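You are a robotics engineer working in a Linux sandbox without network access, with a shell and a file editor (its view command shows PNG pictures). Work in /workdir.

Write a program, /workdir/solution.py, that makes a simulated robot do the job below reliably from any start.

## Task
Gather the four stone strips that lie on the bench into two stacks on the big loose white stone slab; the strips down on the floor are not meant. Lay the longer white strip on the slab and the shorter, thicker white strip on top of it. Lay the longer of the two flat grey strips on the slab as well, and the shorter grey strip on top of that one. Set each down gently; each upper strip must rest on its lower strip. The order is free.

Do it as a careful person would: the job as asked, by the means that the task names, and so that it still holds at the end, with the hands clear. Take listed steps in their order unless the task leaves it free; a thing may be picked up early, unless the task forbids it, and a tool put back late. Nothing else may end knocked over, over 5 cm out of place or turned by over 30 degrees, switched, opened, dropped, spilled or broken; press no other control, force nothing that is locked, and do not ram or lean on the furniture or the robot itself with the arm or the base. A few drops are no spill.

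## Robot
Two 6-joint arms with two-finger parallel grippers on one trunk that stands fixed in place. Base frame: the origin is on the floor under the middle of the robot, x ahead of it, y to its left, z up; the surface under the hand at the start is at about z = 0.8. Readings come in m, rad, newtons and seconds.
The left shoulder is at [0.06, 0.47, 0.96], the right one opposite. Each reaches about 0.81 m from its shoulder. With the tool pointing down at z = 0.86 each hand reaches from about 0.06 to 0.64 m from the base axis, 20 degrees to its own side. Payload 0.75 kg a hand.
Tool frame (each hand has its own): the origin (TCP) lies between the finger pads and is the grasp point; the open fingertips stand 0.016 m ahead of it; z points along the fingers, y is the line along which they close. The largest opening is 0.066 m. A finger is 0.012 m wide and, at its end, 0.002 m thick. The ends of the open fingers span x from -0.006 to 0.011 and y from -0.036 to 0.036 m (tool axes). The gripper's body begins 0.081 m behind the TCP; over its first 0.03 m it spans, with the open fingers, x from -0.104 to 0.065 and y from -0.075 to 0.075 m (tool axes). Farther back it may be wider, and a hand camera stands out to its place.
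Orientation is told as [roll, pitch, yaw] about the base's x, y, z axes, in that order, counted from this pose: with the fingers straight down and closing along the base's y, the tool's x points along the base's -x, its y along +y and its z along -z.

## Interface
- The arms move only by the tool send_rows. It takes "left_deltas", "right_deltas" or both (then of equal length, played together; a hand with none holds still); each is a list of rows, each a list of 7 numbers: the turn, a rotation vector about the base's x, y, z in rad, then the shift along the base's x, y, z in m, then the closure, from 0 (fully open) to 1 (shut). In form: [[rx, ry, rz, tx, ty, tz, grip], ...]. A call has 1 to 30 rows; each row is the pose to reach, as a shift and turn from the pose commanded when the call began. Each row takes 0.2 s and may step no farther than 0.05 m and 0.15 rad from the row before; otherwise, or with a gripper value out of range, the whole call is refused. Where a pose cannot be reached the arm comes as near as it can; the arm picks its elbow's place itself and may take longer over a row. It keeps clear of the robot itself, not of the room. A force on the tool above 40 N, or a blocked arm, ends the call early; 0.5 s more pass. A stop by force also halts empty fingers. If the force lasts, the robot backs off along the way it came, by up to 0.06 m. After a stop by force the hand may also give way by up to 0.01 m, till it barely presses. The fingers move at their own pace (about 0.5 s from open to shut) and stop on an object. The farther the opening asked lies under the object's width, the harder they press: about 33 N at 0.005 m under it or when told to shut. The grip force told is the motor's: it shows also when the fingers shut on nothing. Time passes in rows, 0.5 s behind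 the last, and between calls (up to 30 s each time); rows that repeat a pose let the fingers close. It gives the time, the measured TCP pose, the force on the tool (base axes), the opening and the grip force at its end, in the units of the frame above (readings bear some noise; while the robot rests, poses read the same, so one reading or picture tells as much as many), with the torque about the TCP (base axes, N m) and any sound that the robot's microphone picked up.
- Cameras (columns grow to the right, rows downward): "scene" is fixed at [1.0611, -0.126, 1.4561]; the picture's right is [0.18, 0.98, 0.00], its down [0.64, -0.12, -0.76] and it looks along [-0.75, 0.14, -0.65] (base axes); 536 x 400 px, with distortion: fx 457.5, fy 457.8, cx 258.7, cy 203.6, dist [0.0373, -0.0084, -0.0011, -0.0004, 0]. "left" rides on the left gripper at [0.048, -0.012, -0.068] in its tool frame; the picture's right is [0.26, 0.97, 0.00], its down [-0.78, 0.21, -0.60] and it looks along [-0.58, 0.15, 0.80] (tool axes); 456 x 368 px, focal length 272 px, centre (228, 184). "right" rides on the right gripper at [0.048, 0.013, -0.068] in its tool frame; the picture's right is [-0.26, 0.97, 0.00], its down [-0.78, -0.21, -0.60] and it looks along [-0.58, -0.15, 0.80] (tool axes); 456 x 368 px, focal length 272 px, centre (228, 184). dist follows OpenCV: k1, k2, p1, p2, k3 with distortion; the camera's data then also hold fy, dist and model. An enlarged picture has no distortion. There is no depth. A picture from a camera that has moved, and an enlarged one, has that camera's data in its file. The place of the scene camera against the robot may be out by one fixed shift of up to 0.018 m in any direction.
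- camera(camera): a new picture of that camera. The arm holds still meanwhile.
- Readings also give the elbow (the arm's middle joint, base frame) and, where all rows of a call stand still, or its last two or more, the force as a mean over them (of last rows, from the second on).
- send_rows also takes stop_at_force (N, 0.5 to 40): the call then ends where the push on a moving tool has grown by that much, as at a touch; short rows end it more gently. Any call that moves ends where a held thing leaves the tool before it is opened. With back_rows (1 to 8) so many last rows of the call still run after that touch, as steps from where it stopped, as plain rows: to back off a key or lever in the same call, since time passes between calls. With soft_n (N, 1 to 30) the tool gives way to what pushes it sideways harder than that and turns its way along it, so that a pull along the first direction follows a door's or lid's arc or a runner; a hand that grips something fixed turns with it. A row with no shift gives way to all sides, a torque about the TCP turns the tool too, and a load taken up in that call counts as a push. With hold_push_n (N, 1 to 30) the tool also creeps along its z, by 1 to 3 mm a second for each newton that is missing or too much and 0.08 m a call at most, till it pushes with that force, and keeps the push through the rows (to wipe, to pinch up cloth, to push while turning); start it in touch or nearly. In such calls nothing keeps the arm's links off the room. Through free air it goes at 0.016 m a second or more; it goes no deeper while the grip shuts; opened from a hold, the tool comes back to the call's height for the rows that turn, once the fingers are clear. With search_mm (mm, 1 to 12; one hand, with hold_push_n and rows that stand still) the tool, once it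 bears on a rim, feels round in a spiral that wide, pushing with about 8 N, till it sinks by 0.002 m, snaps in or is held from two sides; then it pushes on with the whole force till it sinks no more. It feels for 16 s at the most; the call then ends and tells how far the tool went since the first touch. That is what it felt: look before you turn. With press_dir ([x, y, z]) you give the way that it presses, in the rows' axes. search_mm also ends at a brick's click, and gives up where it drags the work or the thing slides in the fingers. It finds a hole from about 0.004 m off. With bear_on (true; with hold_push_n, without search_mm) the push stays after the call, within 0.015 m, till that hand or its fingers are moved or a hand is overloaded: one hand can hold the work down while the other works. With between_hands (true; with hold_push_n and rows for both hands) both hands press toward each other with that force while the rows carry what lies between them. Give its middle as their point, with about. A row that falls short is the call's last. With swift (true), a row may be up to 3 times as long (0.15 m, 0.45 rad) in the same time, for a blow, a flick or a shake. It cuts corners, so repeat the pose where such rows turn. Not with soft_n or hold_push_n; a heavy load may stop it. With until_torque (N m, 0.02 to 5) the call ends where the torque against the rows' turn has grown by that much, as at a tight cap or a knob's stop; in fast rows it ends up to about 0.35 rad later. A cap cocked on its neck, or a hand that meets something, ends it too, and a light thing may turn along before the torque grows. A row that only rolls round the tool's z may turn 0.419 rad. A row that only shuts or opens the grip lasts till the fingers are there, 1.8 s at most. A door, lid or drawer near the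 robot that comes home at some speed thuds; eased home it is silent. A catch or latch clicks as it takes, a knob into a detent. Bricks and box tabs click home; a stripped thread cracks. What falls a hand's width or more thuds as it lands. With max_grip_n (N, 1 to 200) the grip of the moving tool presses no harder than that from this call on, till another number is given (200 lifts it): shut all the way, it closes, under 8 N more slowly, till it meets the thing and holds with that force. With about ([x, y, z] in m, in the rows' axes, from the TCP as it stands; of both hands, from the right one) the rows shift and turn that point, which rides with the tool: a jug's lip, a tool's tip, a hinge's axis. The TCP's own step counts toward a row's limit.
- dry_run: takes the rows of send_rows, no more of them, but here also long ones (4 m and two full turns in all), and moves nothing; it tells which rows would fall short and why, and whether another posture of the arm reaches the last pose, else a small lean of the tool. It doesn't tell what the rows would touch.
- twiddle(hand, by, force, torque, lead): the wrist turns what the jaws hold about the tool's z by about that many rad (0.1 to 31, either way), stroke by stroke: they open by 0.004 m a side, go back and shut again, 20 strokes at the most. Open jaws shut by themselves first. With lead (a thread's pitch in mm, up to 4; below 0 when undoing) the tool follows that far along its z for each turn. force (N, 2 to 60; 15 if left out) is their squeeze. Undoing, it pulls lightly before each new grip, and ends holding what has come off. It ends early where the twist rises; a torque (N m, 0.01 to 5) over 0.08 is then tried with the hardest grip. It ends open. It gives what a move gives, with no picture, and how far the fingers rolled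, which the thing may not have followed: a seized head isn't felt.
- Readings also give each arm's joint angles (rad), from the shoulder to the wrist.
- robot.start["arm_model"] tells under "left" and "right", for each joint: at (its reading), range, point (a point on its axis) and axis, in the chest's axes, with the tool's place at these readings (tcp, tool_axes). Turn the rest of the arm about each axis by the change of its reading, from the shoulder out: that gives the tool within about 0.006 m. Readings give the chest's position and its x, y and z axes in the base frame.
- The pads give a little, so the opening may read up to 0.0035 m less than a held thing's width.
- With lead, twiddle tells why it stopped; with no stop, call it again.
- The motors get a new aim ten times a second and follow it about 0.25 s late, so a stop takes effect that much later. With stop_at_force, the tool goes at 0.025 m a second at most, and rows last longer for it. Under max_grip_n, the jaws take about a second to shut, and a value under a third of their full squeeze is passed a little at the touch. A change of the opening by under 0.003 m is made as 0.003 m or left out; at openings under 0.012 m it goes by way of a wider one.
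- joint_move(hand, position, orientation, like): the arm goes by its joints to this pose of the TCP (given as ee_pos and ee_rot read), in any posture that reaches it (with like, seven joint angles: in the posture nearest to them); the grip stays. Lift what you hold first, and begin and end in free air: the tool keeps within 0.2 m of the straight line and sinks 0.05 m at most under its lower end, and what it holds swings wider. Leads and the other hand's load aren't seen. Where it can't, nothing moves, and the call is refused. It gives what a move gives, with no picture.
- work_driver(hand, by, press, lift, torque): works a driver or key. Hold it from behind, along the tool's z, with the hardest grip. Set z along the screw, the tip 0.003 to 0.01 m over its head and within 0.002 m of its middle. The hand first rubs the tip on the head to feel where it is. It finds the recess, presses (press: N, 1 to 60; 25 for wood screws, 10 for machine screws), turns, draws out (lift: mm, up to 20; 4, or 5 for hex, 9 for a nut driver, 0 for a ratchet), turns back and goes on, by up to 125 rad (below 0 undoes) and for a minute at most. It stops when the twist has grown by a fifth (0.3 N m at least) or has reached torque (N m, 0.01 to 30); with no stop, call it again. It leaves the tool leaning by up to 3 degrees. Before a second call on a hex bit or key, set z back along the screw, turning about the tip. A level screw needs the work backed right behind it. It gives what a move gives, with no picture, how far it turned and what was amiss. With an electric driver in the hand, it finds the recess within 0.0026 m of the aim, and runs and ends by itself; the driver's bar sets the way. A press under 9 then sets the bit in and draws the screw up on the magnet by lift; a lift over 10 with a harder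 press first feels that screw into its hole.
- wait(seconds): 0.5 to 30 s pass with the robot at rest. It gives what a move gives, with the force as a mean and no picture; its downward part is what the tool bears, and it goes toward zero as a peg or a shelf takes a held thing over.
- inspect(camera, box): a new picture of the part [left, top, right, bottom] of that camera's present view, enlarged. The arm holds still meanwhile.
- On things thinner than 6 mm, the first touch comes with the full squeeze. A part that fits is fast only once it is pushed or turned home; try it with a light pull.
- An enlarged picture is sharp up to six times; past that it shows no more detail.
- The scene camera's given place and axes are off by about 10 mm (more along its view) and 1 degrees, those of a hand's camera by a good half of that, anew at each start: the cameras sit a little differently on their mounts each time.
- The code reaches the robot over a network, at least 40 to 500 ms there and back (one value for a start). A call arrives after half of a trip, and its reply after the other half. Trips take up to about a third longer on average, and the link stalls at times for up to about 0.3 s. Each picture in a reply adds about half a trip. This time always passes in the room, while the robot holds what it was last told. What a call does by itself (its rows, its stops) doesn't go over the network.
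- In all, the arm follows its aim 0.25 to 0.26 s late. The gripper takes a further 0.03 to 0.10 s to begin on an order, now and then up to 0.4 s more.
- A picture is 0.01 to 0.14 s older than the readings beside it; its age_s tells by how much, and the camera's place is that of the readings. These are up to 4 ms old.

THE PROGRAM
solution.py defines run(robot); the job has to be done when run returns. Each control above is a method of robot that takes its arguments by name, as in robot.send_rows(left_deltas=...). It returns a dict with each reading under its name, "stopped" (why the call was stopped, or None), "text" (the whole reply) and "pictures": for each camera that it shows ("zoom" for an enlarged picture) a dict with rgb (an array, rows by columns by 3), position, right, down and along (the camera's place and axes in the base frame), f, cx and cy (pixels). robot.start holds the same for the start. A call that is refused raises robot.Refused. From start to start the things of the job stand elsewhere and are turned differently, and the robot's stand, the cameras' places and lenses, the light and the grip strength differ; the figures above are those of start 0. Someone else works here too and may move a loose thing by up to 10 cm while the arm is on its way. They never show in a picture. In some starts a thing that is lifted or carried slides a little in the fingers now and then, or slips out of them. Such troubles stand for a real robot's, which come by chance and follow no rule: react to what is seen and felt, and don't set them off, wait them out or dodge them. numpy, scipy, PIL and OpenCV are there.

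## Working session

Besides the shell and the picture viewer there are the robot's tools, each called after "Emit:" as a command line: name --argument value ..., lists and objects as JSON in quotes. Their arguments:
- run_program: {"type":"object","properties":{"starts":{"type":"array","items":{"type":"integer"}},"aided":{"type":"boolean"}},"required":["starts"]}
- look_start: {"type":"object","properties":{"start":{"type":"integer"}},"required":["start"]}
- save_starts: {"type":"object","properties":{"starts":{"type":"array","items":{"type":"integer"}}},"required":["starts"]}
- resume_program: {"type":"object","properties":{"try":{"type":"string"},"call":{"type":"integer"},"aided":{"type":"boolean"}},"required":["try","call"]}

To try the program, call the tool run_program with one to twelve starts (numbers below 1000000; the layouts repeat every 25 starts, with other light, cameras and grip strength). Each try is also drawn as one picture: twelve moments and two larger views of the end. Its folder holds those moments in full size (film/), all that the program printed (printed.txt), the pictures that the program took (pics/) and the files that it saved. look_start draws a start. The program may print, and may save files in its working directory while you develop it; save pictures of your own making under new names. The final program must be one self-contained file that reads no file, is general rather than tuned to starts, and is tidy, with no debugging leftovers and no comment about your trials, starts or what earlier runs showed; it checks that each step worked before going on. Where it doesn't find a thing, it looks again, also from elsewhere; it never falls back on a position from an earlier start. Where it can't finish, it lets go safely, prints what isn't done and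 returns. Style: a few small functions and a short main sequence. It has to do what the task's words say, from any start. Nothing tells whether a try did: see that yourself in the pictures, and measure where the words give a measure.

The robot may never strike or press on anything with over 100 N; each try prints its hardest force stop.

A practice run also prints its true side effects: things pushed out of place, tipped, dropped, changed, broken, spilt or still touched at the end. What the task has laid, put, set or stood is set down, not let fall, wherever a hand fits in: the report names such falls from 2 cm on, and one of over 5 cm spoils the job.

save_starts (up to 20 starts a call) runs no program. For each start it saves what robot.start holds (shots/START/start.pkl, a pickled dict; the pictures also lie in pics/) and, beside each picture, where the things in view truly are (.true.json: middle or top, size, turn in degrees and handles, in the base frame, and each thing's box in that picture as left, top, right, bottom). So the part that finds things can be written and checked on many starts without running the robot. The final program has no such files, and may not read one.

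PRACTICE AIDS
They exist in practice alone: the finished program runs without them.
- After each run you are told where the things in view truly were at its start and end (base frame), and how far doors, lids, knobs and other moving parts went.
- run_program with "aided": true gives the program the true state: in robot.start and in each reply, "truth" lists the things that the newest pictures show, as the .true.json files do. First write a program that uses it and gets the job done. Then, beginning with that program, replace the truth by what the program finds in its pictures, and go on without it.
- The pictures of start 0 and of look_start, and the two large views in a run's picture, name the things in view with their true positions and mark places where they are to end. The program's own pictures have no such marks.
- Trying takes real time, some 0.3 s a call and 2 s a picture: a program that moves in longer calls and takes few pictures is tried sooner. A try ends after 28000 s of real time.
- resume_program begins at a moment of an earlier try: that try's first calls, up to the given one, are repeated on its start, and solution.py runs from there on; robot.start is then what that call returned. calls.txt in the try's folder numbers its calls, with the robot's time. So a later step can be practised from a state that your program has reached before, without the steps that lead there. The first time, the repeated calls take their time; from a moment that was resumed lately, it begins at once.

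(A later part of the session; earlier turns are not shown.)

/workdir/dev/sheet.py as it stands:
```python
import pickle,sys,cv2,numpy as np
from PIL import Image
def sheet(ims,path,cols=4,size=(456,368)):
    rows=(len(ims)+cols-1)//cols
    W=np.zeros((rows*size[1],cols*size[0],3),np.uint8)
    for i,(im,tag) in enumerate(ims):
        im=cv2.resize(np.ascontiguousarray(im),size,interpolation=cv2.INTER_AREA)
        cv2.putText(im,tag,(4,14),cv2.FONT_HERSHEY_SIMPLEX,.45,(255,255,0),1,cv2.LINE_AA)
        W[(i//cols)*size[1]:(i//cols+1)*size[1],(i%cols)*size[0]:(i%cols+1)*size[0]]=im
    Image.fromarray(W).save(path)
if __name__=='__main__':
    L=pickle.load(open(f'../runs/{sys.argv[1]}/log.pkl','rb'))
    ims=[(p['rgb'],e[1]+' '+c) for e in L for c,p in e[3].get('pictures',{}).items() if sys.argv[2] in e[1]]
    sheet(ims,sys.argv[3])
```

```bash
cd /workdir && wc -l dev/main.py dev/harness.py && sed -n 1,380p dev/main.py
```

```text
  717 dev/main.py
   64 dev/harness.py
  781 total
"""Gathers the four stone strips into two stacks on the slab.

The scene camera finds the things by fitting their outlines to its picture. A hand's own camera then
measures each strip against the fingertips, and strips are taken up and set down by touch.
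"""
from collections import Counter, namedtuple
from copy import deepcopy
from functools import lru_cache

import cv2
import numpy as np
from scipy.spatial.transform import Rotation as Rot

BENCH = 0.8
SLAB = "slab"
RESTS_ON = {"long grey": SLAB, "short grey": "long grey", "long white": SLAB, "short white": "long white"}
SIZE = {  # length, width, height
    SLAB: (0.315, 0.254, 0.015),
    "long grey": (0.301, 0.034, 0.012),
    "short grey": (0.201, 0.020, 0.012),
    "long white": (0.297, 0.034, 0.020),
    "short white": (0.239, 0.026, 0.030),
}
SLAB_OUTLINE = np.array([(0.156, 0.127), (-0.116, 0.127), (-0.158, -0.125), (0.024, -0.127), (0.158, -0.033)])
COLOUR = {  # a top face's colour less the slab's, in a View's channels, and its spread
    "white": ((0.1, 0.02, -0.22), (0.18, 0.12, 0.25)),
    "grey": ((-0.36, 0.075, -0.05), (0.18, 0.05, 0.2)),
}
ZONES = ((-0.3, 0.34), (-0.58, -0.08), (0.1, 0.62))  # stretches of the bench along y; the first holds the slab
NEAR, FAR = 0.22, 0.7  # the free part of the bench along x

UP = np.array([0.0, 0.0, 1.0])
FINGERS_DOWN = np.diag([-1.0, 1.0, -1.0])
TIP = np.array([0.003, 0.0, 0.016])  # between the fingertips, in the tool frame
OPEN = 0.066
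JOINTS = [0, 1, 3, 4, 5, 6]
PLAY = np.array([3.5, 19, 9.5, 2, 5.5, 4]) * 1e-3  # how far friction makes each joint trail its command
LEANS = np.radians(np.arange(0, 36, 5))
CLEARANCE = 0.022
TRIES = 8

Place = namedtuple("Place", "foot yaw")  # the middle of a thing's underside, and its direction
Sighting = namedtuple("Sighting", "place score share tilt hull")
Grip = namedtuple("Grip", "name lean hang")  # hang: the fingertips' reading above the strip's underside


class Setback(Exception):
    """A step didn't work out: the hand lets go and the bench is looked at anew."""


# Geometry

def heading(yaw):
    return np.stack([np.cos(yaw), np.sin(yaw), np.zeros_like(yaw)], -1)


def turn(yaw):
    return Rot.from_rotvec(np.multiply.outer(yaw, UP)).as_matrix()


def attitude(yaw, lean=0.0):
    return Rot.from_euler("xyz", [0, -lean, yaw])


def nearest_way(yaw, wanted):
    """Of a strip's two directions, the one nearer to the wanted one."""
    return wanted + (yaw - wanted + np.pi / 2) % np.pi - np.pi / 2


def difference(a, b):
    """How far strip place a lies from b: along it, across it and in direction."""
    return np.abs([*((a.foot - b.foot) @ turn(b.yaw))[:2], nearest_way(a.yaw - b.yaw, 0)])


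def outline(name):
    return SLAB_OUTLINE if name == SLAB else np.array([(1, 1), (-1, 1), (-1, -1), (1, -1)]) * SIZE[name][:2] / 2


def corners(name):
    return np.vstack([np.insert(outline(name), 2, z, 1) for z in (0, SIZE[name][2])])


def spine(name, foot, yaw):
    return foot[..., None, :] + np.linspace(-0.5, 0.5, 13)[:, None] * SIZE[name][0] * heading(yaw)[..., None, :]


def inset(points, name, place):
    """How far points lie inside a thing's outline; below zero outside it."""
    edge = np.roll(outline(name), -1, 0) - outline(name)
    inward = edge[:, ::-1] * (-1, 1) / np.linalg.norm(edge, axis=1)[:, None]
    return (((points - place.foot) @ turn(place.yaw))[..., :2] @ inward.T - (outline(name) * inward).sum(1)).min(-1)


def box(low, high):
    return np.stack(np.meshgrid(*zip(low, high)), -1).reshape(-1, 3)


def finger_outlines(opening, length=1.0):
    """The fingers' silhouettes as their hand's camera sees them, in the tool frame."""
    tip = np.array([(0.0074, 0.001, 0.016), (-0.0007, 0.0, 0.016)]) + (0, opening / 2, 0)
    root = tip + length * np.array([(0.0079, 0.0071, -0.03), (-0.0058, 0.0, -0.03)])
    return np.array([root[0], *tip, root[1]]) * np.array([[(1, -1, 1)], [(1, 1, 1)]])


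def scatter(count, low, high):
    return np.random.default_rng(0).uniform(low, high, (count, len(low)))


def climb(rate, seeds, stride, rounds=12):
    """Improves the best seeds by ever smaller random steps; returns those that are left, best first, and its rate."""
    rng = np.random.default_rng(0)
    rates = np.concatenate([rate(part) for part in np.array_split(seeds, len(seeds) // 1000 + 1)])
    for size in np.geomspace(1, 0.2, rounds):
        best = np.argsort(-rates)[:int(60 * size ** 1.5)]
        seeds, rates = seeds[best], rates[best]
        shape = (len(seeds), 600 // len(seeds))
        tries = seeds[:, None] + stride(seeds, size * rng.random((*shape, 1)) * rng.normal(size=(*shape, seeds.shape[1])))
        tried = rate(tries.reshape(-1, seeds.shape[1])).reshape(shape)
        for i in np.flatnonzero(tried.max(1) > rates):
            seeds[i], rates[i] = tries[i, tried[i].argmax()], tried[i].max()
    return seeds[np.argsort(-rates)], rates.max()


# Seeing

class View:
    """A picture as log brightness, two colour ratios and a channel that marks what isn't hidden.

    The camera's pose is only roughly known, so things may seem raised and tilted by about the slack.
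    For a hand's camera that error turns about the fingertips."""

    def __init__(self, picture, tip=None, slack=(0.012, 0.02, 0.02), tilt=(0.0, 0.0), shift=0.0):
        lens = np.array([[picture["f"], 0, picture["cx"]], [0, picture["f"], picture["cy"]], [0, 0, 1]])
        self.matrix = lens @ [picture["right"], picture["down"], picture["along"]]
        self.eye = np.array(picture["position"]) + shift
        self.tip, self.slack, self.tilt = tip, slack, tilt
        self.zone = self.slab_colour = None
        r, g, b = cv2.split(np.log(cv2.GaussianBlur(picture["rgb"].astype(np.float32), (0, 0), 0.8) + 10))
        self.image = cv2.merge([(r + g + b) / 3, 3 * (r - g), 3 * (b - g), np.ones_like(g)])

    def project(self, points):
        u = (points - self.eye) @ self.matrix.T
        return u[..., :2] / np.maximum(u[..., 2:], 0.002)

    def at_level(self, point, level):
        """Where the line of sight through a point meets that level."""
        return self.eye + (point - self.eye) * (level - self.eye[2]) / (point[2] - self.eye[2])

    def hide(self, points, margin=3):
        mask = np.zeros(self.image.shape[:2], np.uint8)
        cv2.fillConvexPoly(mask, cv2.convexHull(np.int32(self.project(points).round())), 1)
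        self.image[cv2.dilate(mask, np.ones((2 * margin + 1, 2 * margin + 1))) > 0] = 0

    def sample(self, rotation, origin, points):
        """The picture at the points of a body, for each of many poses of that body."""
        maps = np.float32(self.matrix @ np.concatenate([rotation, (origin - self.eye)[..., None]], -1))
        u = maps.reshape(-1, 4) @ np.float32(np.insert(points.reshape(-1, 3), 3, 1, 1)).T
        depth = np.maximum(u[2::3], 0.002)
        values = cv2.remap(self.image, u[0::3] / depth, u[1::3] / depth, cv2.INTER_LINEAR)
        return values.reshape(len(maps), *points.shape[:-1], 4)


@lru_cache(None)
def probes(name, gap):
    """Points just inside and outside a thing's top and bottom edges, indexed [side, sample, level, stretch]."""
    points, normals, weights = [], [], []
    for a, b in zip(outline(name), np.roll(outline(name), -1, 0)):
        length = np.linalg.norm(b - a)
        normal = np.array([b[1] - a[1], a[0] - b[0]]) / length
        count = 1 if length < 0.05 else round(length / (0.02 + 4 * gap))
        chipped = 0.001 if count > 1 and name != SLAB else 0.0
        for share in np.linspace(0, 1, 4 * count + 2)[1:-1].reshape(count, 4):
            edge = a + np.outer(share, b - a) - chipped * normal
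            points.append([[np.insert(edge + side * normal, 2, z, 1) for side in (-gap, gap)] for z in (SIZE[name][2], 0)])
            normals.append([*normal, 0])
            weights.append(max(length, 0.08) / count)
    return np.transpose(points, (2, 3, 1, 0, 4)), np.array(normals), np.array(weights) / sum(weights)


def edge_steps(view, name, rotation, origin, gap):
    """For many poses: the step in each channel across each stretch of a thing's edges, and how much of it is in view."""
    inside, outside = view.sample(rotation, origin, probes(name, gap)[0]).swapaxes(0, 1)
    seen = np.float32(inside[..., 3] + outside[..., 3] > 1.999)
    return np.einsum("nk...,nk...c->cn...", seen, inside - outside)[:3] / np.maximum(seen.sum(1), 1), seen.mean(1)


def edge_match(view, name, rotation, origin, gap, lighter):
    """For many poses: how well a thing's edges show (0.5 clearly, below 0 not at all), and the share that is in view."""
    points, normals, weights = probes(name, gap)
    step, seen = edge_steps(view, name, rotation, origin, gap)
    edge = np.sqrt(step[0] ** 2 + step[1] ** 2 + step[2] ** 2)
    edge /= edge + 0.1
    if lighter:
        edge[:, 0] *= np.where(step[0, :, 0] + 2.5 * step[1, :, 0] > 0, 1, 0.3)
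    eye = np.einsum("nji,nj->ni", rotation, view.eye - origin)
    facing = (eye @ normals.T - (points[:, :, 0].mean((0, 1)) * normals).sum(1)) / eye[:, 2:]
    bottom = 0.5 * np.clip(facing * SIZE[name][2] / 0.006, 0, 1)
    counts = np.stack([1 - bottom, bottom], 1) * seen * weights
    return (counts * (edge - 0.35)).sum((1, 2)), counts.sum((1, 2))


def edges_changed(earlier, later, name, place):
    """Whether two views from one spot differ along the edges that a thing had, as far as these are in both."""
    (a, seen_a), (b, seen_b) = (edge_steps(view, name, turn(place.yaw)[None], place.foot[None], 0.004) for view in (earlier, later))
    sizes = np.linalg.norm([a - b, a, b], axis=1)
    weights = (seen_a + seen_b == 2) * probes(name, 0.004)[2]
    return weights[sizes[0] > 0.5 * (sizes[1] + sizes[2] + 0.15)].sum() > 0.12 * weights.sum() + 0.02


def colour_mismatch(view, name, rotation, origin):
    """For many poses: the share of a strip's top that has the wrong colour."""
    if view.slab_colour is None or name == SLAB:
        return 0.0
    points = np.linspace(-0.45, 0.45, 24).reshape(6, 4, 1) * (SIZE[name][0], 0, 0) + SIZE[name][2] * UP
    top = view.sample(rotation, origin, points).mean(2)
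    colour, spread = COLOUR[name.split()[1]]
    off = np.linalg.norm((top[..., :3] - view.slab_colour - colour) / spread, axis=2)
    return (np.clip(off - 1, 0, 1) * (top[..., 3] > 0.999)).mean(1)


def locate(view, parts, level, seeds, gaps, lighter=False, known=None):
    """Fits things that lie one on another at this level, from seeds of x, y and yaw.

    lighter: they are lighter than what they lie on. known: a place that is to hold lengthwise."""
    heights = np.cumsum([0] + [SIZE[name][2] for name in parts[:-1]])

    def poses(x):
        tilt = Rot.from_rotvec(np.insert(x[:, 4:], 2, 0, 1)).as_matrix()
        foot = np.insert(x[:, :2], 2, level, 1)
        plane = (foot if view.tip is None else (*view.tip[:2], level)) + x[:, 3:4] * UP - view.eye
        depth = (plane * tilt[..., 2]).sum(1) / ((foot - view.eye) * tilt[..., 2]).sum(1)
        origin = view.eye + (foot - view.eye) * depth[:, None]
        if view.tip is not None:
            foot[:, :2] = (view.tip + np.einsum("nji,nj->ni", tilt, origin - view.tip))[:, :2]
        return tilt @ turn(x[:, 2]), origin, foot

    def matches(rotation, origin):
        return np.mean([edge_match(view, name, rotation, origin + z * UP, gap, lighter) for name, z in zip(parts, heights)], 0)

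    def rate(x):
        rotation, origin, foot = poses(x)
        doubt = (((x[:, 3:] - (0, *view.tilt)) / view.slack) ** 2).sum(1)
        if known:
            doubt += ((foot - known.foot) @ heading(known.yaw) / 0.005) ** 2
        stain = colour_mismatch(view, parts[-1], rotation, origin + heights[-1] * UP)
        return matches(rotation, origin)[0] - 0.5 * stain - 0.004 * doubt

    def stride(x, step):
        step = step * (0.012, 0.005, 0.04, *view.slack) * np.sqrt(gap / 0.007)
        step[..., :2] = np.einsum("nij,nkj->nki", turn(x[:, 2])[:, :2, :2], step[..., :2])
        return step

    x = np.c_[seeds, np.tile((0, *view.tilt), (len(seeds), 1))]
    for gap in gaps:
        x, score = climb(rate, x, stride)
    rotation, origin, foot = poses(x[:1])
    hull = np.vstack([corners(name) + z * UP for name, z in zip(parts, heights)]) @ rotation[0].T + origin[0]
    return Sighting(Place(foot[0], x[0, 2]), score, matches(rotation, origin)[1, 0], x[0, 4:], hull)


def anywhere(zone, yaw=np.pi / 2):
    return scatter(40000, (NEAR, zone[0], -yaw), (FAR, zone[1], yaw))


def around(place, along, across, yaw, count=4000):
    seeds = scatter(count, (-along, -across, -yaw), (along, across, yaw))
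    return seeds @ turn(place.yaw).T + (*place.foot[:2], place.yaw)


# Moving

class Arm:
    """One arm, moved by its fingertips, with the play of its soft joints made up for."""

    def __init__(self, robot, side):
        self.robot, self.side, self.reply = robot, side, robot.start
        self.model = robot.start["arm_model"][side]
        self.shoulder = np.add(robot.start["chest position"], self.model["point"][1])
        self.outward = np.sign(self.shoulder[1])
        self.play, self.closure, self.grip, self.mount = np.zeros(6), 0.0, None, np.zeros(3)

    def read(self, name):
        return np.array(self.reply[f"{self.side}_{name}"])

    @property
    def attitude(self):
        return Rot.from_euler("xyz", self.read("ee_rot"))

    @property
    def tip(self):
        return self.from_tool(TIP)

    def from_tool(self, points):
        return points @ (self.attitude.as_matrix() @ FINGERS_DOWN).T + self.read("ee_pos")

    def bearing(self, point):
        return np.arctan2(point[1] - self.shoulder[1], point[0] - self.shoulder[0])

    def strain(self, tip, yaw, lean):
        """How far the wrist would lie outside the arm's easy reach."""
        wrist = tip + 0.216 * (np.cos(lean) * UP - np.sin(lean) * heading(yaw)) - self.shoulder
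        return np.maximum(np.linalg.norm(wrist, axis=-1) - 0.565, 0) + np.maximum(0.18 - np.linalg.norm(wrist[..., :2], axis=-1), 0)

    def jacobian(self, joints):
        rotation, shift, axes, points = np.eye(3), np.zeros(3), [], []
        for j, angle in zip(JOINTS, joints):
            axis, point = np.array(self.model["axis"][j]), np.array(self.model["point"][j])
            axes.append(rotation @ axis)
            points.append(rotation @ point + shift)
            swing = Rot.from_rotvec(axis * (angle - self.model["at"][j])).as_matrix()
            rotation, shift = rotation @ swing, rotation @ (point - swing @ point) + shift
        return np.c_[axes, np.cross(axes, rotation @ self.model["tcp"] + shift - points)].T

    def joint_change(self, joints, way):
        jacobian = self.jacobian(joints)
        return np.linalg.solve(jacobian.T @ jacobian + 1e-5 * np.eye(6), jacobian.T @ way)

    def way_to(self, tip, rotation):
        return np.r_[(rotation * self.attitude.inv()).as_rotvec(), tip - rotation.apply(FINGERS_DOWN @ TIP) - self.read("ee_pos")]

    def send(self, rows):
        try:
            self.reply = self.robot.send_rows(**{f"{self.side}_deltas": np.insert(rows, 6, self.closure, 1).tolist()})
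        except self.robot.Refused as refusal:
            raise Setback(f"a move of the {self.side} arm was refused: {refusal}") from None
        if self.reply["stopped"]:
            self.play = np.zeros(6)
        if self.grip and self.read("grip_width") < SIZE[self.grip.name][1] - 0.007:
            name, self.grip = self.grip.name, None
            raise Setback(f"the {name} strip slipped out of the fingers")
        return not self.reply["stopped"]

    def move(self, tip, rotation, step=0.025):
        """Goes straight to a pose, each row leading by the play that the joints take up; false if it is stopped."""
        way, joints = self.way_to(tip, rotation), self.read("joint angles")[JOINTS]
        count = int(max(np.linalg.norm(way[3:]) / step, np.linalg.norm(way[:3]) / 0.09)) + 1
        if count > 28:
            halfway = (self.tip + tip) / 2, Rot.from_rotvec(way[:3] / 2) * self.attitude
            return self.move(*halfway, step) and self.move(tip, rotation, step)
        first_lead, rows = self.jacobian(joints) @ (PLAY * self.play), []
        for share in np.r_[0, np.linspace(0, 1, count + 1)]:
            change = self.joint_change(joints, way)
            self.play = np.clip(self.play + np.sign(change) * (np.abs(change) > 0.002), -1, 1)
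            lead = self.jacobian(joints) @ (PLAY * self.play)
            spin = Rot.from_rotvec(lead[:3]) * Rot.from_rotvec(share * way[:3]) * Rot.from_rotvec(-first_lead[:3])
            rows.append([*spin.as_rotvec(), *(share * way[3:] + lead[3:] - first_lead[3:])])
            joints = joints + change / count * (share > 0)
        if not self.send(rows):
            return False
        shortfall = self.joint_change(self.read("joint angles")[JOINTS], self.way_to(tip, rotation))
        self.play = np.clip(self.play + shortfall / PLAY, -1, 1)
        return True

    def go(self, tip, rotation, step=0.025, within=0.02):
        """Moves through free air, and again while the fingertips are farther off than asked."""
        for _ in range(3):
            if not self.move(tip, rotation, step):
                raise Setback(f"the {self.side} arm was stopped on its way")
            if np.linalg.norm(self.tip - tip) < within:
                return

    def feel_down(self, tip, rotation):
        """Lowers the hand step by step until it no longer follows, and eases off; returns how far above tip that is."""
        lag = 0.0
        while self.tip[2] > tip[2] - 0.025:
            height = self.tip[2]
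            step = np.clip((height - tip[2]) / 2, 0.004, 0.01)
            aim, turned = (self.tip, self.attitude) if lag > 0.001 else (tip, rotation)
            if not self.move(np.append(aim[:2], height - step), turned, 0.002):
                break
            sunk = height - self.tip[2]
            lag = 0.0 if sunk > 0.75 * step else lag + step - sunk
            if lag > 0.007 and sunk < 0.001:
                self.send([[0, 0, 0, 0, 0, min(lag, 0.012)]] * 2)
                break
        return self.tip[2] - tip[2]

    def open(self, width=OPEN):
        self.closure = float(np.clip(1 - width / OPEN, 0, 1))
        self.send(np.zeros((2, 6)))
```

```bash
cd /workdir && sed -n 380,760p dev/main.py
```

```text
        self.send(np.zeros((2, 6)))

    def rise(self):
        self.move(self.tip + self.attitude.apply(0.06 * UP), self.attitude, 0.012)

    def park(self):
        self.go(np.array([0.23, 0.3 * self.outward, 1.03]), attitude(0.0), within=0.04)

    def hulls(self):
        """Convex parts that cover the arm and what it holds."""
        link = box([-0.045] * 3, [0.045] * 3)
        wrist, elbow = self.from_tool(-0.2 * UP), self.read("elbow")
        fingers = np.r_[box((-0.01, -0.04, 0), (0.015, 0.04, 0.016)), box((-0.03, -0.06, -0.08), (0.03, 0.06, -0.08))]
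        body = box((-0.11, -0.085, -0.18), (0.075, 0.085, -0.07))
        return [self.from_tool(fingers), self.from_tool(body), np.r_[wrist + link, elbow + link],
                np.r_[elbow + link, self.shoulder + link], *self.held()]

    def held(self):
        if not self.grip:
            return []
        level = self.attitude * attitude(0.0, -self.grip.lean)
        return [self.tip + level.apply(corners(self.grip.name) * (1.15, 1.15, 1))]

    def picture(self):
        self.reply = self.robot.wait(seconds=0.5)
        return self.robot.camera(camera=self.side)["pictures"][self.side]

    def look(self, slack=(0.005, 0.06, 0.06), tilt=(0.0, 0.0)):
        view = View(self.picture(), self.tip, slack, tilt, self.attitude.apply(self.mount))
        for hull in self.from_tool(finger_outlines(self.read("grip_width"), 2.5)):
            view.hide(hull)
        return view

    def find_mount(self):
        """Finds how far the hand's camera sits off its given place, from where it sees the dark fingers."""
        view, fingers = View(self.picture()), self.from_tool(finger_outlines(self.read("grip_width")))
        a, b = fingers[:, :-1], fingers[:, 1:]
        out = np.cross(b - a, a - view.eye)
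        out *= (np.sign((out * (a - fingers.mean(1, keepdims=True))).sum(-1)) / np.linalg.norm(out, axis=-1))[..., None]

        def rate(shifts):
            points = np.linspace(a, b, 12)[1:-1] + np.multiply.outer((-gap, gap), out)[:, None]
            colour = view.sample(np.tile(np.eye(3), (len(shifts), 1, 1)), -shifts, points)
            rise = (colour[:, 1, ..., 0] - colour[:, 0, ..., 0]) * (colour[:, 0, ..., 3] + colour[:, 1, ..., 3] > 1.999)
            return np.tanh(rise).mean((1, 2, 3))

        shifts = scatter(8000, [-0.017] * 3, [0.017] * 3)
        for gap in (0.0015, 0.0005):
            shifts, _ = climb(rate, shifts, lambda x, step: 1.5 * gap * step)
        self.mount = self.attitude.inv().apply(shifts[0])


# The job

class Job:
    """What is known of the bench, and the steps that change it."""

    def __init__(self, robot):
        self.robot = robot
        self.arms = [Arm(robot, "left"), Arm(robot, "right")]
        self.places = {}  # where the scene camera saw each thing last
        self.offset = np.zeros(3)  # where the hands find things, less where the scene camera sees them
        self.lifted = set()
        self.laid = {}  # where a hand set each strip down
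        self.first_seen = {}  # where the scene camera saw it right afterwards
        self.hands = {}
        self.views, self.slab_colour = [], None

    def felt(self, name):
        """A thing's place as the hands would find it."""
        foot, yaw = self.places[name]
        if name not in self.first_seen:
            return Place(foot + self.offset, yaw)
        laid, then = self.laid[name], self.first_seen[name]
        return Place(foot + (laid.foot - then.foot) * (1, 1, 0), laid.yaw + nearest_way(yaw - then.yaw, 0))

    def top(self, name):
        return self.places[name].foot[2] + SIZE[name][2]

    def done(self, name):
        if name == SLAB or name not in self.places:
            return name in self.places
        below = RESTS_ON[name]
        return name in self.laid and self.done(below) and abs(self.places[name].foot[2] - self.top(below)) < 0.001

    def arm_for(self, name):
        colour = name.split()[1]
        if colour not in self.hands:
            self.hands[colour] = min(self.arms, key=lambda arm: np.linalg.norm(arm.shoulder - self.places[name].foot))
        return self.hands[colour]

    def scene_view(self, zone):
        pixels = View(self.robot.start["pictures"]["scene"]).project(box((NEAR - 0.03, zone[0], BENCH), (FAR, zone[1], BENCH)))
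        size = self.robot.start["pictures"]["scene"]["rgb"].shape[1::-1]
        frame = np.clip([pixels.min(0), pixels.max(0)], 0, size).astype(int).ravel().tolist()
        view = View(self.robot.inspect(camera="scene", box=frame)["pictures"]["zoom"])
        view.zone = zone
        for arm in self.arms:
            for hull in arm.hulls():
                view.hide(hull - self.offset)
        return view

    def find(self, views, name, least=0.17):
        """Notes the best sighting of the slab or of a single strip; a strip is then hidden in all views."""
        if name == SLAB:
            sightings = [locate(view, [name], BENCH, anywhere(view.zone, np.pi), (0.015, 0.007, 0.003), True) for view in views]
        else:
            sightings = [locate(view, [name], BENCH, anywhere(view.zone), (0.007, 0.003)) for view in views]
        best = np.argmax([sighting.score for sighting in sightings])
        seen = sightings[best]
        if seen.score < least:
            return False
        self.places[name] = seen.place
        if name != SLAB:
            raised = views[best].at_level(seen.place.foot, self.top(SLAB))
            if inset(raised, SLAB, self.places[SLAB]) > 0:
                self.places[name] = Place(raised, seen.place.yaw)
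            for view in views:
                view.hide(seen.hull, 0)
        return True

    def survey(self):
        """Finds the slab and all strips that aren't in a hand anew."""
        self.places, self.views = {}, [self.scene_view(zone) for zone in ZONES]
        if not self.find(self.views[:1], SLAB):
            return
        if self.slab_colour is None:
            foot, yaw = self.places[SLAB]
            top = self.views[0].sample(turn(yaw)[None], foot[None], scatter(400, (-0.11, -0.09, 0.015), (0.11, 0.11, 0.015)))[0]
            self.slab_colour = np.median(top[:, :3], 0)
        views = deepcopy(self.views)
        for view in views:
            view.slab_colour = self.slab_colour
        held = [arm.grip.name for arm in self.arms if arm.grip]
        for upper in ("short white", "short grey"):
            lower = RESTS_ON[upper]
            if upper in self.lifted and upper not in held and self.find_stack(views, lower, upper):
                continue
            for name in (lower, upper):
                if name not in held:
                    self.find(views, name)
        for name in self.laid.keys() & self.places.keys():
            self.first_seen.setdefault(name, self.places[name])

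    def unmoved(self, name):
        """Whether a thing still lies as at the last survey, as far as the scene camera sees it past the arms."""
        earlier = min(self.views, key=lambda view: abs(np.mean(view.zone) - self.places[name].foot[1]))
        return not edges_changed(earlier, self.scene_view(earlier.zone), name, self.places[name])

    def find_stack(self, views, lower, upper):
        seeds = anywhere(ZONES[0])
        seeds = seeds[inset(np.insert(seeds[:, :2], 2, 0, 1), SLAB, self.places[SLAB]) > 0]
        stack = locate(views[0], [lower, upper], self.top(SLAB), seeds, (0.007, 0.003))
        if stack.score < 0.1:
            return False
        rest = [deepcopy(view) for view in views]
        for view in rest:
            view.hide(stack.hull)
        if self.find(rest, upper, 0.25 if upper in self.laid else 0.18):
            del self.places[upper]
            return False
        views[:] = rest
        self.places[lower] = stack.place
        self.places[upper] = Place(stack.place.foot + SIZE[lower][2] * UP, stack.place.yaw)
        return True

    def overview(self, arm, name, place):
        """Looks along a strip from behind and above, so that both its ends are in view."""
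        def tip(lean):
            return place.foot + attitude(place.yaw, lean).apply((-SIZE[name][0] / 2, 0, 0.19))

        lean = min(np.radians(np.arange(-20, 26, 5)), key=lambda a: 100 * arm.strain(tip(a), place.yaw, a) + abs(a))
        arm.go(tip(lean), attitude(place.yaw, lean))
        return arm.look()

    def lighter(self, name):
        return "white" in name or self.places[name].foot[2] == BENCH

    def choose_seat(self, name, leans):
        """A place on the slab for a lower strip, in easy reach, that leaves room for the other stack."""
        other = next(lower for lower, below in RESTS_ON.items() if below == SLAB and lower != name)
        slab, level = self.felt(SLAB), self.top(SLAB)
        taken = other in self.places and self.places[other].foot[2] > BENCH

        def cost(strip, arm, x, leans):
            foot, yaw = np.insert(x[:, :2], 2, level, 1), x[:, 2]
            line = spine(strip, foot, yaw)
            depth = inset(line, SLAB, slab)
            effort = np.min([50 * arm.strain(foot + 0.04 * UP, yaw, lean) + lean ** 2 for lean in leans], 0)
            return line, (effort + 10 * np.clip(0.03 - depth, 0, None).mean(1) + 30 * np.clip(0.06 - depth[:, 6], 0, None)
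                          + 30 * np.clip(NEAR - line[:, 0, 0], 0, None) + np.linalg.norm(foot - arm.shoulder, axis=1))

        def rate(x):
            arm = self.arm_for(name)
            line, total = cost(name, arm, x[:, :3], leans)
            if taken:
                other_line = spine(other, *self.felt(other))[None]
            else:
                other_line, more = cost(other, next(a for a in self.arms if a is not arm), x[:, 3:], LEANS)
                total = total + more + (x[:, 2] - x[:, 5]) ** 2
            gap = np.linalg.norm(line[:, :, None] - other_line[:, None], axis=-1).min((1, 2))
            return -total - 30 * np.clip(0.085 - gap, 0, None)

        seeds = scatter(8000, (-0.1, -0.1, -1.1) * 2, (0.1, 0.1, 1.1) * 2) + (*slab.foot[:2], 0) * 2
        seat = climb(rate, seeds, lambda x, step: step * (0.02, 0.02, 0.15, 0.02, 0.02, 0.15), 30)[0][0]
        return Place(np.append(seat[:2], level), seat[2])

    def goal(self, arm, name, leans=LEANS):
        below = RESTS_ON[name]
        if below == SLAB:
            return self.choose_seat(name, leans)
        foot, yaw = self.felt(below)
        return Place(foot + SIZE[below][2] * UP, nearest_way(yaw, arm.bearing(foot)))

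    def hand_pose(self, name, place, lean, height):
        """Fingertips and attitude that put the pads at a strip's middle, the fingertips this high over its underside."""
        ahead = SIZE[name][2] / 2 * np.tan(lean) * heading(place.yaw)
        return place.foot + ahead + height * UP, attitude(place.yaw, lean)

    def pick(self, arm, name):
        """Takes a strip by its middle; returns where it lay."""
        _, width, height = SIZE[name]
        foot, yaw = self.felt(name)
        guess = Place(foot, nearest_way(yaw, arm.bearing(foot)))
        view = self.overview(arm, name, guess)
        seen = locate(view, [name], foot[2], around(guess, 0.05, 0.045, 0.15, 12000), (0.007, 0.003), self.lighter(name))
        if seen.score < 0.15:
            raise Setback(f"the {name} strip isn't where the scene camera saw it")
        old_offset, self.offset = self.offset, seen.place.foot - self.places[name].foot
        place, goal = seen.place, self.goal(arm, name)
        lean = min(LEANS, key=lambda a: a + 100 * sum(arm.strain(p.foot + 0.04 * UP, p.yaw, a) for p in (place, goal)))
        arm.open(width + 0.024)
        for _ in range(4):
            arm.go(*self.hand_pose(name, place, lean, height + 0.025), within=0.005)
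            view = arm.look((0.005, 0.04, 0.03), seen.tilt)
            close = locate(view, [name], foot[2], around(place, 0, 0.03, 0.15), (0.005, 0.002), self.lighter(name), seen.place)
            if close.score < 0.1 * close.share or not self.unmoved(name):
                self.offset = old_offset
                raise Setback(f"the {name} strip has been moved")
            _, across, skew = difference(close.place, place)
            place = close.place
            if across < 0.004 and skew < 0.04:
                break
        tip, rotation = self.hand_pose(name, place, lean, 0.0)
        hang = arm.feel_down(tip, rotation)
        if hang > 0.024:
            raise Setback(f"a finger landed on something beside the {name} strip")
        arm.open(0.0)
        if abs(arm.read("grip_width") - width) > 0.006:
            raise Setback(f"the fingers didn't shut on the {name} strip")
        arm.grip = Grip(name, lean, hang)
        self.lifted.add(name)
        self.laid.pop(name, None)
        self.first_seen.pop(name, None)
        del self.places[name]
        return place

    def carry(self, arm, start, end):
        """Carries the held strip just clear of all that lies beneath it, and turns it only once it is under way."""
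        name, lean, hang = arm.grip
        count = int(max(np.linalg.norm(end.foot - start.foot) / 0.05, abs(end.yaw - start.yaw) / 0.25)) + 1
        shares = np.linspace(0, 1, count + 1)
        feet = start.foot + np.outer(shares, end.foot - start.foot)
        yaws = start.yaw + np.clip(1.5 * shares - 0.5, 0, 1) * (end.yaw - start.yaw)
        for k, (foot, yaw) in enumerate(zip(feet, yaws)):
            swept = spine(name, feet, yaws)[max(k - 1, 0):k + 2]
            beneath = [self.top(thing) for thing in self.places if inset(swept, thing, self.felt(thing)).max() > -0.04]
            level = max([BENCH + 0.012, *beneath]) + CLEARANCE
            arm.go(*self.hand_pose(name, Place(np.append(foot[:2], level), yaw), lean, hang), 0.015, within=0.008)

    def bring(self, arm, origin):
        """Carries the held strip over its goal and returns that; goes back to look if what it is to rest on has been moved."""
        name, lean, _ = arm.grip
        below = RESTS_ON[name]
        for checks_left in (2, 1, 0):
            goal = self.goal(arm, name, [lean])
            self.carry(arm, origin, goal)
            if not checks_left or self.unmoved(below):
                return goal
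            self.carry(arm, goal, origin)
            self.survey()
            if not self.done(below):
                raise Setback(f"no place was found for the {name} strip")

    def set_down(self, arm, goal):
        name, lean, hang = arm.grip
        tip, rotation = self.hand_pose(name, goal, lean, hang)
        for _ in range(3):
            arm.go(tip + CLEARANCE * UP, rotation, 0.01, within=0.008)
            gap = arm.feel_down(tip, rotation)
            print("GAP", name, round(gap, 4), round(hang, 4))
            if difference(Place(arm.tip, goal.yaw), Place(tip, goal.yaw))[1] < 0.003:
                break
        self.laid[name] = Place(goal.foot + (arm.tip - tip) * (1, 1, 0), goal.yaw)
        arm.grip = None
        arm.open(SIZE[name][1] + 0.02)

    def lay(self, name):
        arm = self.arm_for(name)
        try:
            origin = self.pick(arm, name)
            self.set_down(arm, self.bring(arm, origin))
        finally:
            self.withdraw(arm)

    def withdraw(self, arm):
        """Sets down whatever the hand still holds, and takes the hand clear."""
        if arm.grip:
            name, arm.grip = arm.grip.name, None
            arm.feel_down(np.append(arm.tip[:2], BENCH), arm.attitude)
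            arm.open(SIZE[name][1] + 0.02)
        elif arm.closure == 1 and arm.read("grip_width") > 0.005:
            arm.open(arm.read("grip_width") + 0.015)
        if arm.tip[2] < BENCH + 0.1:
            arm.rise()
        arm.open()
        arm.park()


def run(robot):
    job, tries = Job(robot), Counter()
    for arm in job.arms:
        arm.park()
        arm.find_mount()
    while True:
        job.survey()
        ready = [name for name, below in RESTS_ON.items() if name in job.places and not job.done(name)
                 and job.done(below) and tries[name] < TRIES]
        if not ready:
            break
        tries[ready[0]] += 1
        try:
            job.lay(ready[0])
        except Setback as setback:
            print(f"Setback: {setback}.")
    for name, below in RESTS_ON.items():
        if not job.done(name):
            print(f"Not done: the {name} strip doesn't rest on the {below}{'' if below == SLAB else ' strip'}.")
```

```bash
cd /workdir && cat dev/harness.py dev/show.py dev/replay.py; ls runs; ls runs/007_start7; ls dev
```

```text
# ---- practice harness (not part of the final program)
import pickle as _pickle, time as _time, traceback as _tb, sys as _sys
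np.set_printoptions(suppress=True, linewidth=220, precision=4)
_LOG=[]; _FITS=[]; _TRUTH={}; _OTHER={}; _N=[0]
_NAMES={.297:'long white',.239:'short white',.301:'long grey',.201:'short grey',.315:'slab'}
def _note(r):
    for t in r.get('truth',[]) or []:
        if 'stone' in t['name'] and t.get('size') and t['size'][0] in _NAMES:
            n=_NAMES[t['size'][0]]; o=_TRUTH.get(n); _TRUTH[n]=t
            if o and (np.abs(np.subtract(o['centre'],t['centre'])).max()>.0025 or abs(o['yaw']-t['yaw'])>1.5 or abs(o['tilt']-t['tilt'])>1.5):
                print('      TRUTH',n,t['centre'],t['yaw'],'tilt',t['tilt'],t['foot_top_z'])
class _Robot:
    def __init__(s,r): s._r=r; s.start=r.start; s.Refused=r.Refused; _note(r.start)
    def __getattr__(s,name):
        def f(**kw):
            r=getattr(s._r,name)(**kw); _N[0]+=1; _note(r)
            _LOG.append((name,_where(),kw,r)); return r
        return f
def _where():
    f=_sys._getframe(); out=[]
    while f:
        n=f.f_code.co_name
        if not n.startswith(('_','<')) and n not in('f','run','send','lay') and f.f_globals is globals(): out.append(n)
        f=f.f_back
    return '.'.join(out[::-1])
_vinit=View.__init__
def _init(s,picture,*a,**k): _vinit(s,picture,*a,**k); s.rgb=picture['rgb']; s.call=_N[0]
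View.__init__=_init
_locate=locate
def locate(view,parts,level,seeds,gaps,*a,**k):
    t=_time.process_time(); r=_locate(view,parts,level,seeds,gaps,*a,**k)
    st={k_:v for k_,v in view.__dict__.items() if k_!='image'}; st['mask']=np.packbits(view.image[...,3]>0)
    _FITS.append(dict(where=_where(),view=st,parts=parts,level=level,seeds=(seeds.min(0),seeds.max(0),len(seeds)),gaps=gaps,a=[tuple(x) if isinstance(x,tuple) else x for x in a],k={i:(tuple(x) if isinstance(x,tuple) else x) for i,x in k.items()},place=tuple(r.place),score=r.score,share=r.share,tilt=r.tilt,hull=r.hull,truth=dict(_TRUTH)))
    if view.tip is not None or len(parts)>1 or 'survey' not in _where():
        print(f'   fit#{len(_FITS)-1} {_where()} {parts} {r.place.foot} yaw {np.degrees(r.place.yaw):.1f} score {r.score:.2f}/{r.share:.2f} tilt {np.degrees(r.tilt).round(1)} {_time.process_time()-t:.1f}s')
    return r
_move=Arm.move
def _mv(s,tip,rot,*a,**k):
    w=_where(); r=_move(s,tip,rot,*a,**k); e=-s.way_to(tip,rot)*1e3
    print(f'{_N[0]:3d} {s.side} {w:28s} tip {s.tip} yaw {np.degrees(s.read("ee_rot")[2]):.1f} err {e[:3].round(0)} {((s.tip-tip)*1e3).round(1)} F {s.read("contact_force")} w {s.read("grip_width")} {"" if r else s.reply["stopped"]}'); return r
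Arm.move=_mv
_survey=Job.survey
def _sv(s):
    n=len(_FITS); _survey(s); best={}
    for f in _FITS[n:]: best.setdefault('+'.join(f['parts'])+('?' if 'find_stack.find' in f['where'] else ''),[]).append(round(float(f['score']),2))
    print(_N[0],'SURVEY',best)
    for n,p in s.places.items():
        t=_TRUTH.get(n); print(f'      {n:12s} {p.foot} {np.degrees(p.yaw):.1f}',(f"truth {t['centre']} {t['yaw']} tilt {t['tilt']}" if t else ''))
Job.survey=_sv
_un=Job.unmoved
def _u(s,n):
    r=_un(s,n); print('   UNMOVED',n,r,'call',_N[0]); return r
Job.unmoved=_u
_pick=Job.pick
def _pk(s,arm,name):
    print('=== PICK',name); r=_pick(s,arm,name); print('    grip',arm.grip,'offset',s.offset,'mount',arm.mount); return r
Job.pick=_pk
_run=run
def run(robot):
    try: _run(_Robot(robot))
    except Exception: _tb.print_exc(file=_sys.stdout)
    finally: _pickle.dump((_LOG,_FITS),open('log.pkl','wb'))
# show.py RUN [filter|ids] : sheet of fits with the fitted outlines
import pickle,sys,cv2,numpy as np
from sheet import sheet
def overlay(f,hull=None,gamma=.75):
    v=f['view']; im=(255*(v['rgb']/255.)**gamma).astype(np.uint8); m=np.unpackbits(v['mask'])[:im.shape[0]*im.shape[1]].reshape(im.shape[:2])
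    im[m==0]=im[m==0]//2+np.uint8([0,40,0])
    H=f['hull'] if hull is None else hull; n=5 if f['parts'][0]=='slab' else 4
    for k in range(len(H)//n):
        X=H[k*n:k*n+n]; Y=np.concatenate([np.linspace(a,b,30) for a,b in zip(X,np.roll(X,-1,0))]); u=(Y-v['eye'])@v['matrix'].T; ok=u[:,2]>.01; uv=u[:,:2]/np.maximum(u[:,2:],.01)
        for i,(a,b,o) in enumerate(zip(uv[:-1],uv[1:],ok[:-1]&ok[1:])):
            if o and i%2==0 and np.abs(a).max()<2000 and np.abs(b).max()<2000: cv2.line(im,tuple(np.int32(a*16)),tuple(np.int32(b*16)),(255,0,0) if k%2 else (0,200,255),1,cv2.LINE_AA,4)
    return im
def fits(run): return pickle.load(open(f'/workdir/runs/{run}/log.pkl','rb'))[1]
if __name__=='__main__':
    ims=[]
    for run in sys.argv[1].split(','):
        for i,f in enumerate(fits(run)):
            if any((a.isdigit() and int(a)==i) or (not a.isdigit() and a in f['where']) for a in sys.argv[2:]):
                ims.append((overlay(f),f"{run[9:]}#{i} {f['where'][:14]} {f['parts'][-1]} {f['score']:.2f}/{f['share']:.2f}"))
    print(len(ims)); sheet(ims[:20],'/tmp/a.png',4)
import pickle,numpy as np,cv2,main as M
np.set_printoptions(suppress=True,linewidth=220,precision=3)
def log(run): return pickle.load(open(f'/workdir/runs/{run}/log.pkl','rb'))
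def view(f,mask=True):
    v=M.View.__new__(M.View); v.__dict__.update(f['view'])
    r,g,b=cv2.split(np.log(cv2.GaussianBlur(v.rgb.astype(np.float32),(0,0),0.8)+10))
    v.image=cv2.merge([(r+g+b)/3,3*(r-g),3*(b-g),np.ones_like(g)])
    if mask: v.image[np.unpackbits(v.mask)[:g.size].reshape(g.shape)==0]=0
    return v
002_start0
003_start0
003_start1
003_start3
004_start0
004_start16
005_start0
005_start16
006_start0
006_start16
006_start2
006_start7
007_start0
007_start16
007_start2
007_start7
calls.txt
film
film.png
log.pkl
pics
printed.txt
solution.py
an1.py
an2.py
an3.py
an4.py
an5.py
an6.py
an7.py
common.py
harness.py
kin.py
main.py
main_v1.py
main_v2.py
mounts.pkl
replay.py
scene_ref.pkl
see.py
sheet.py
show.py
t1.py
t2.py
vis1.py
```

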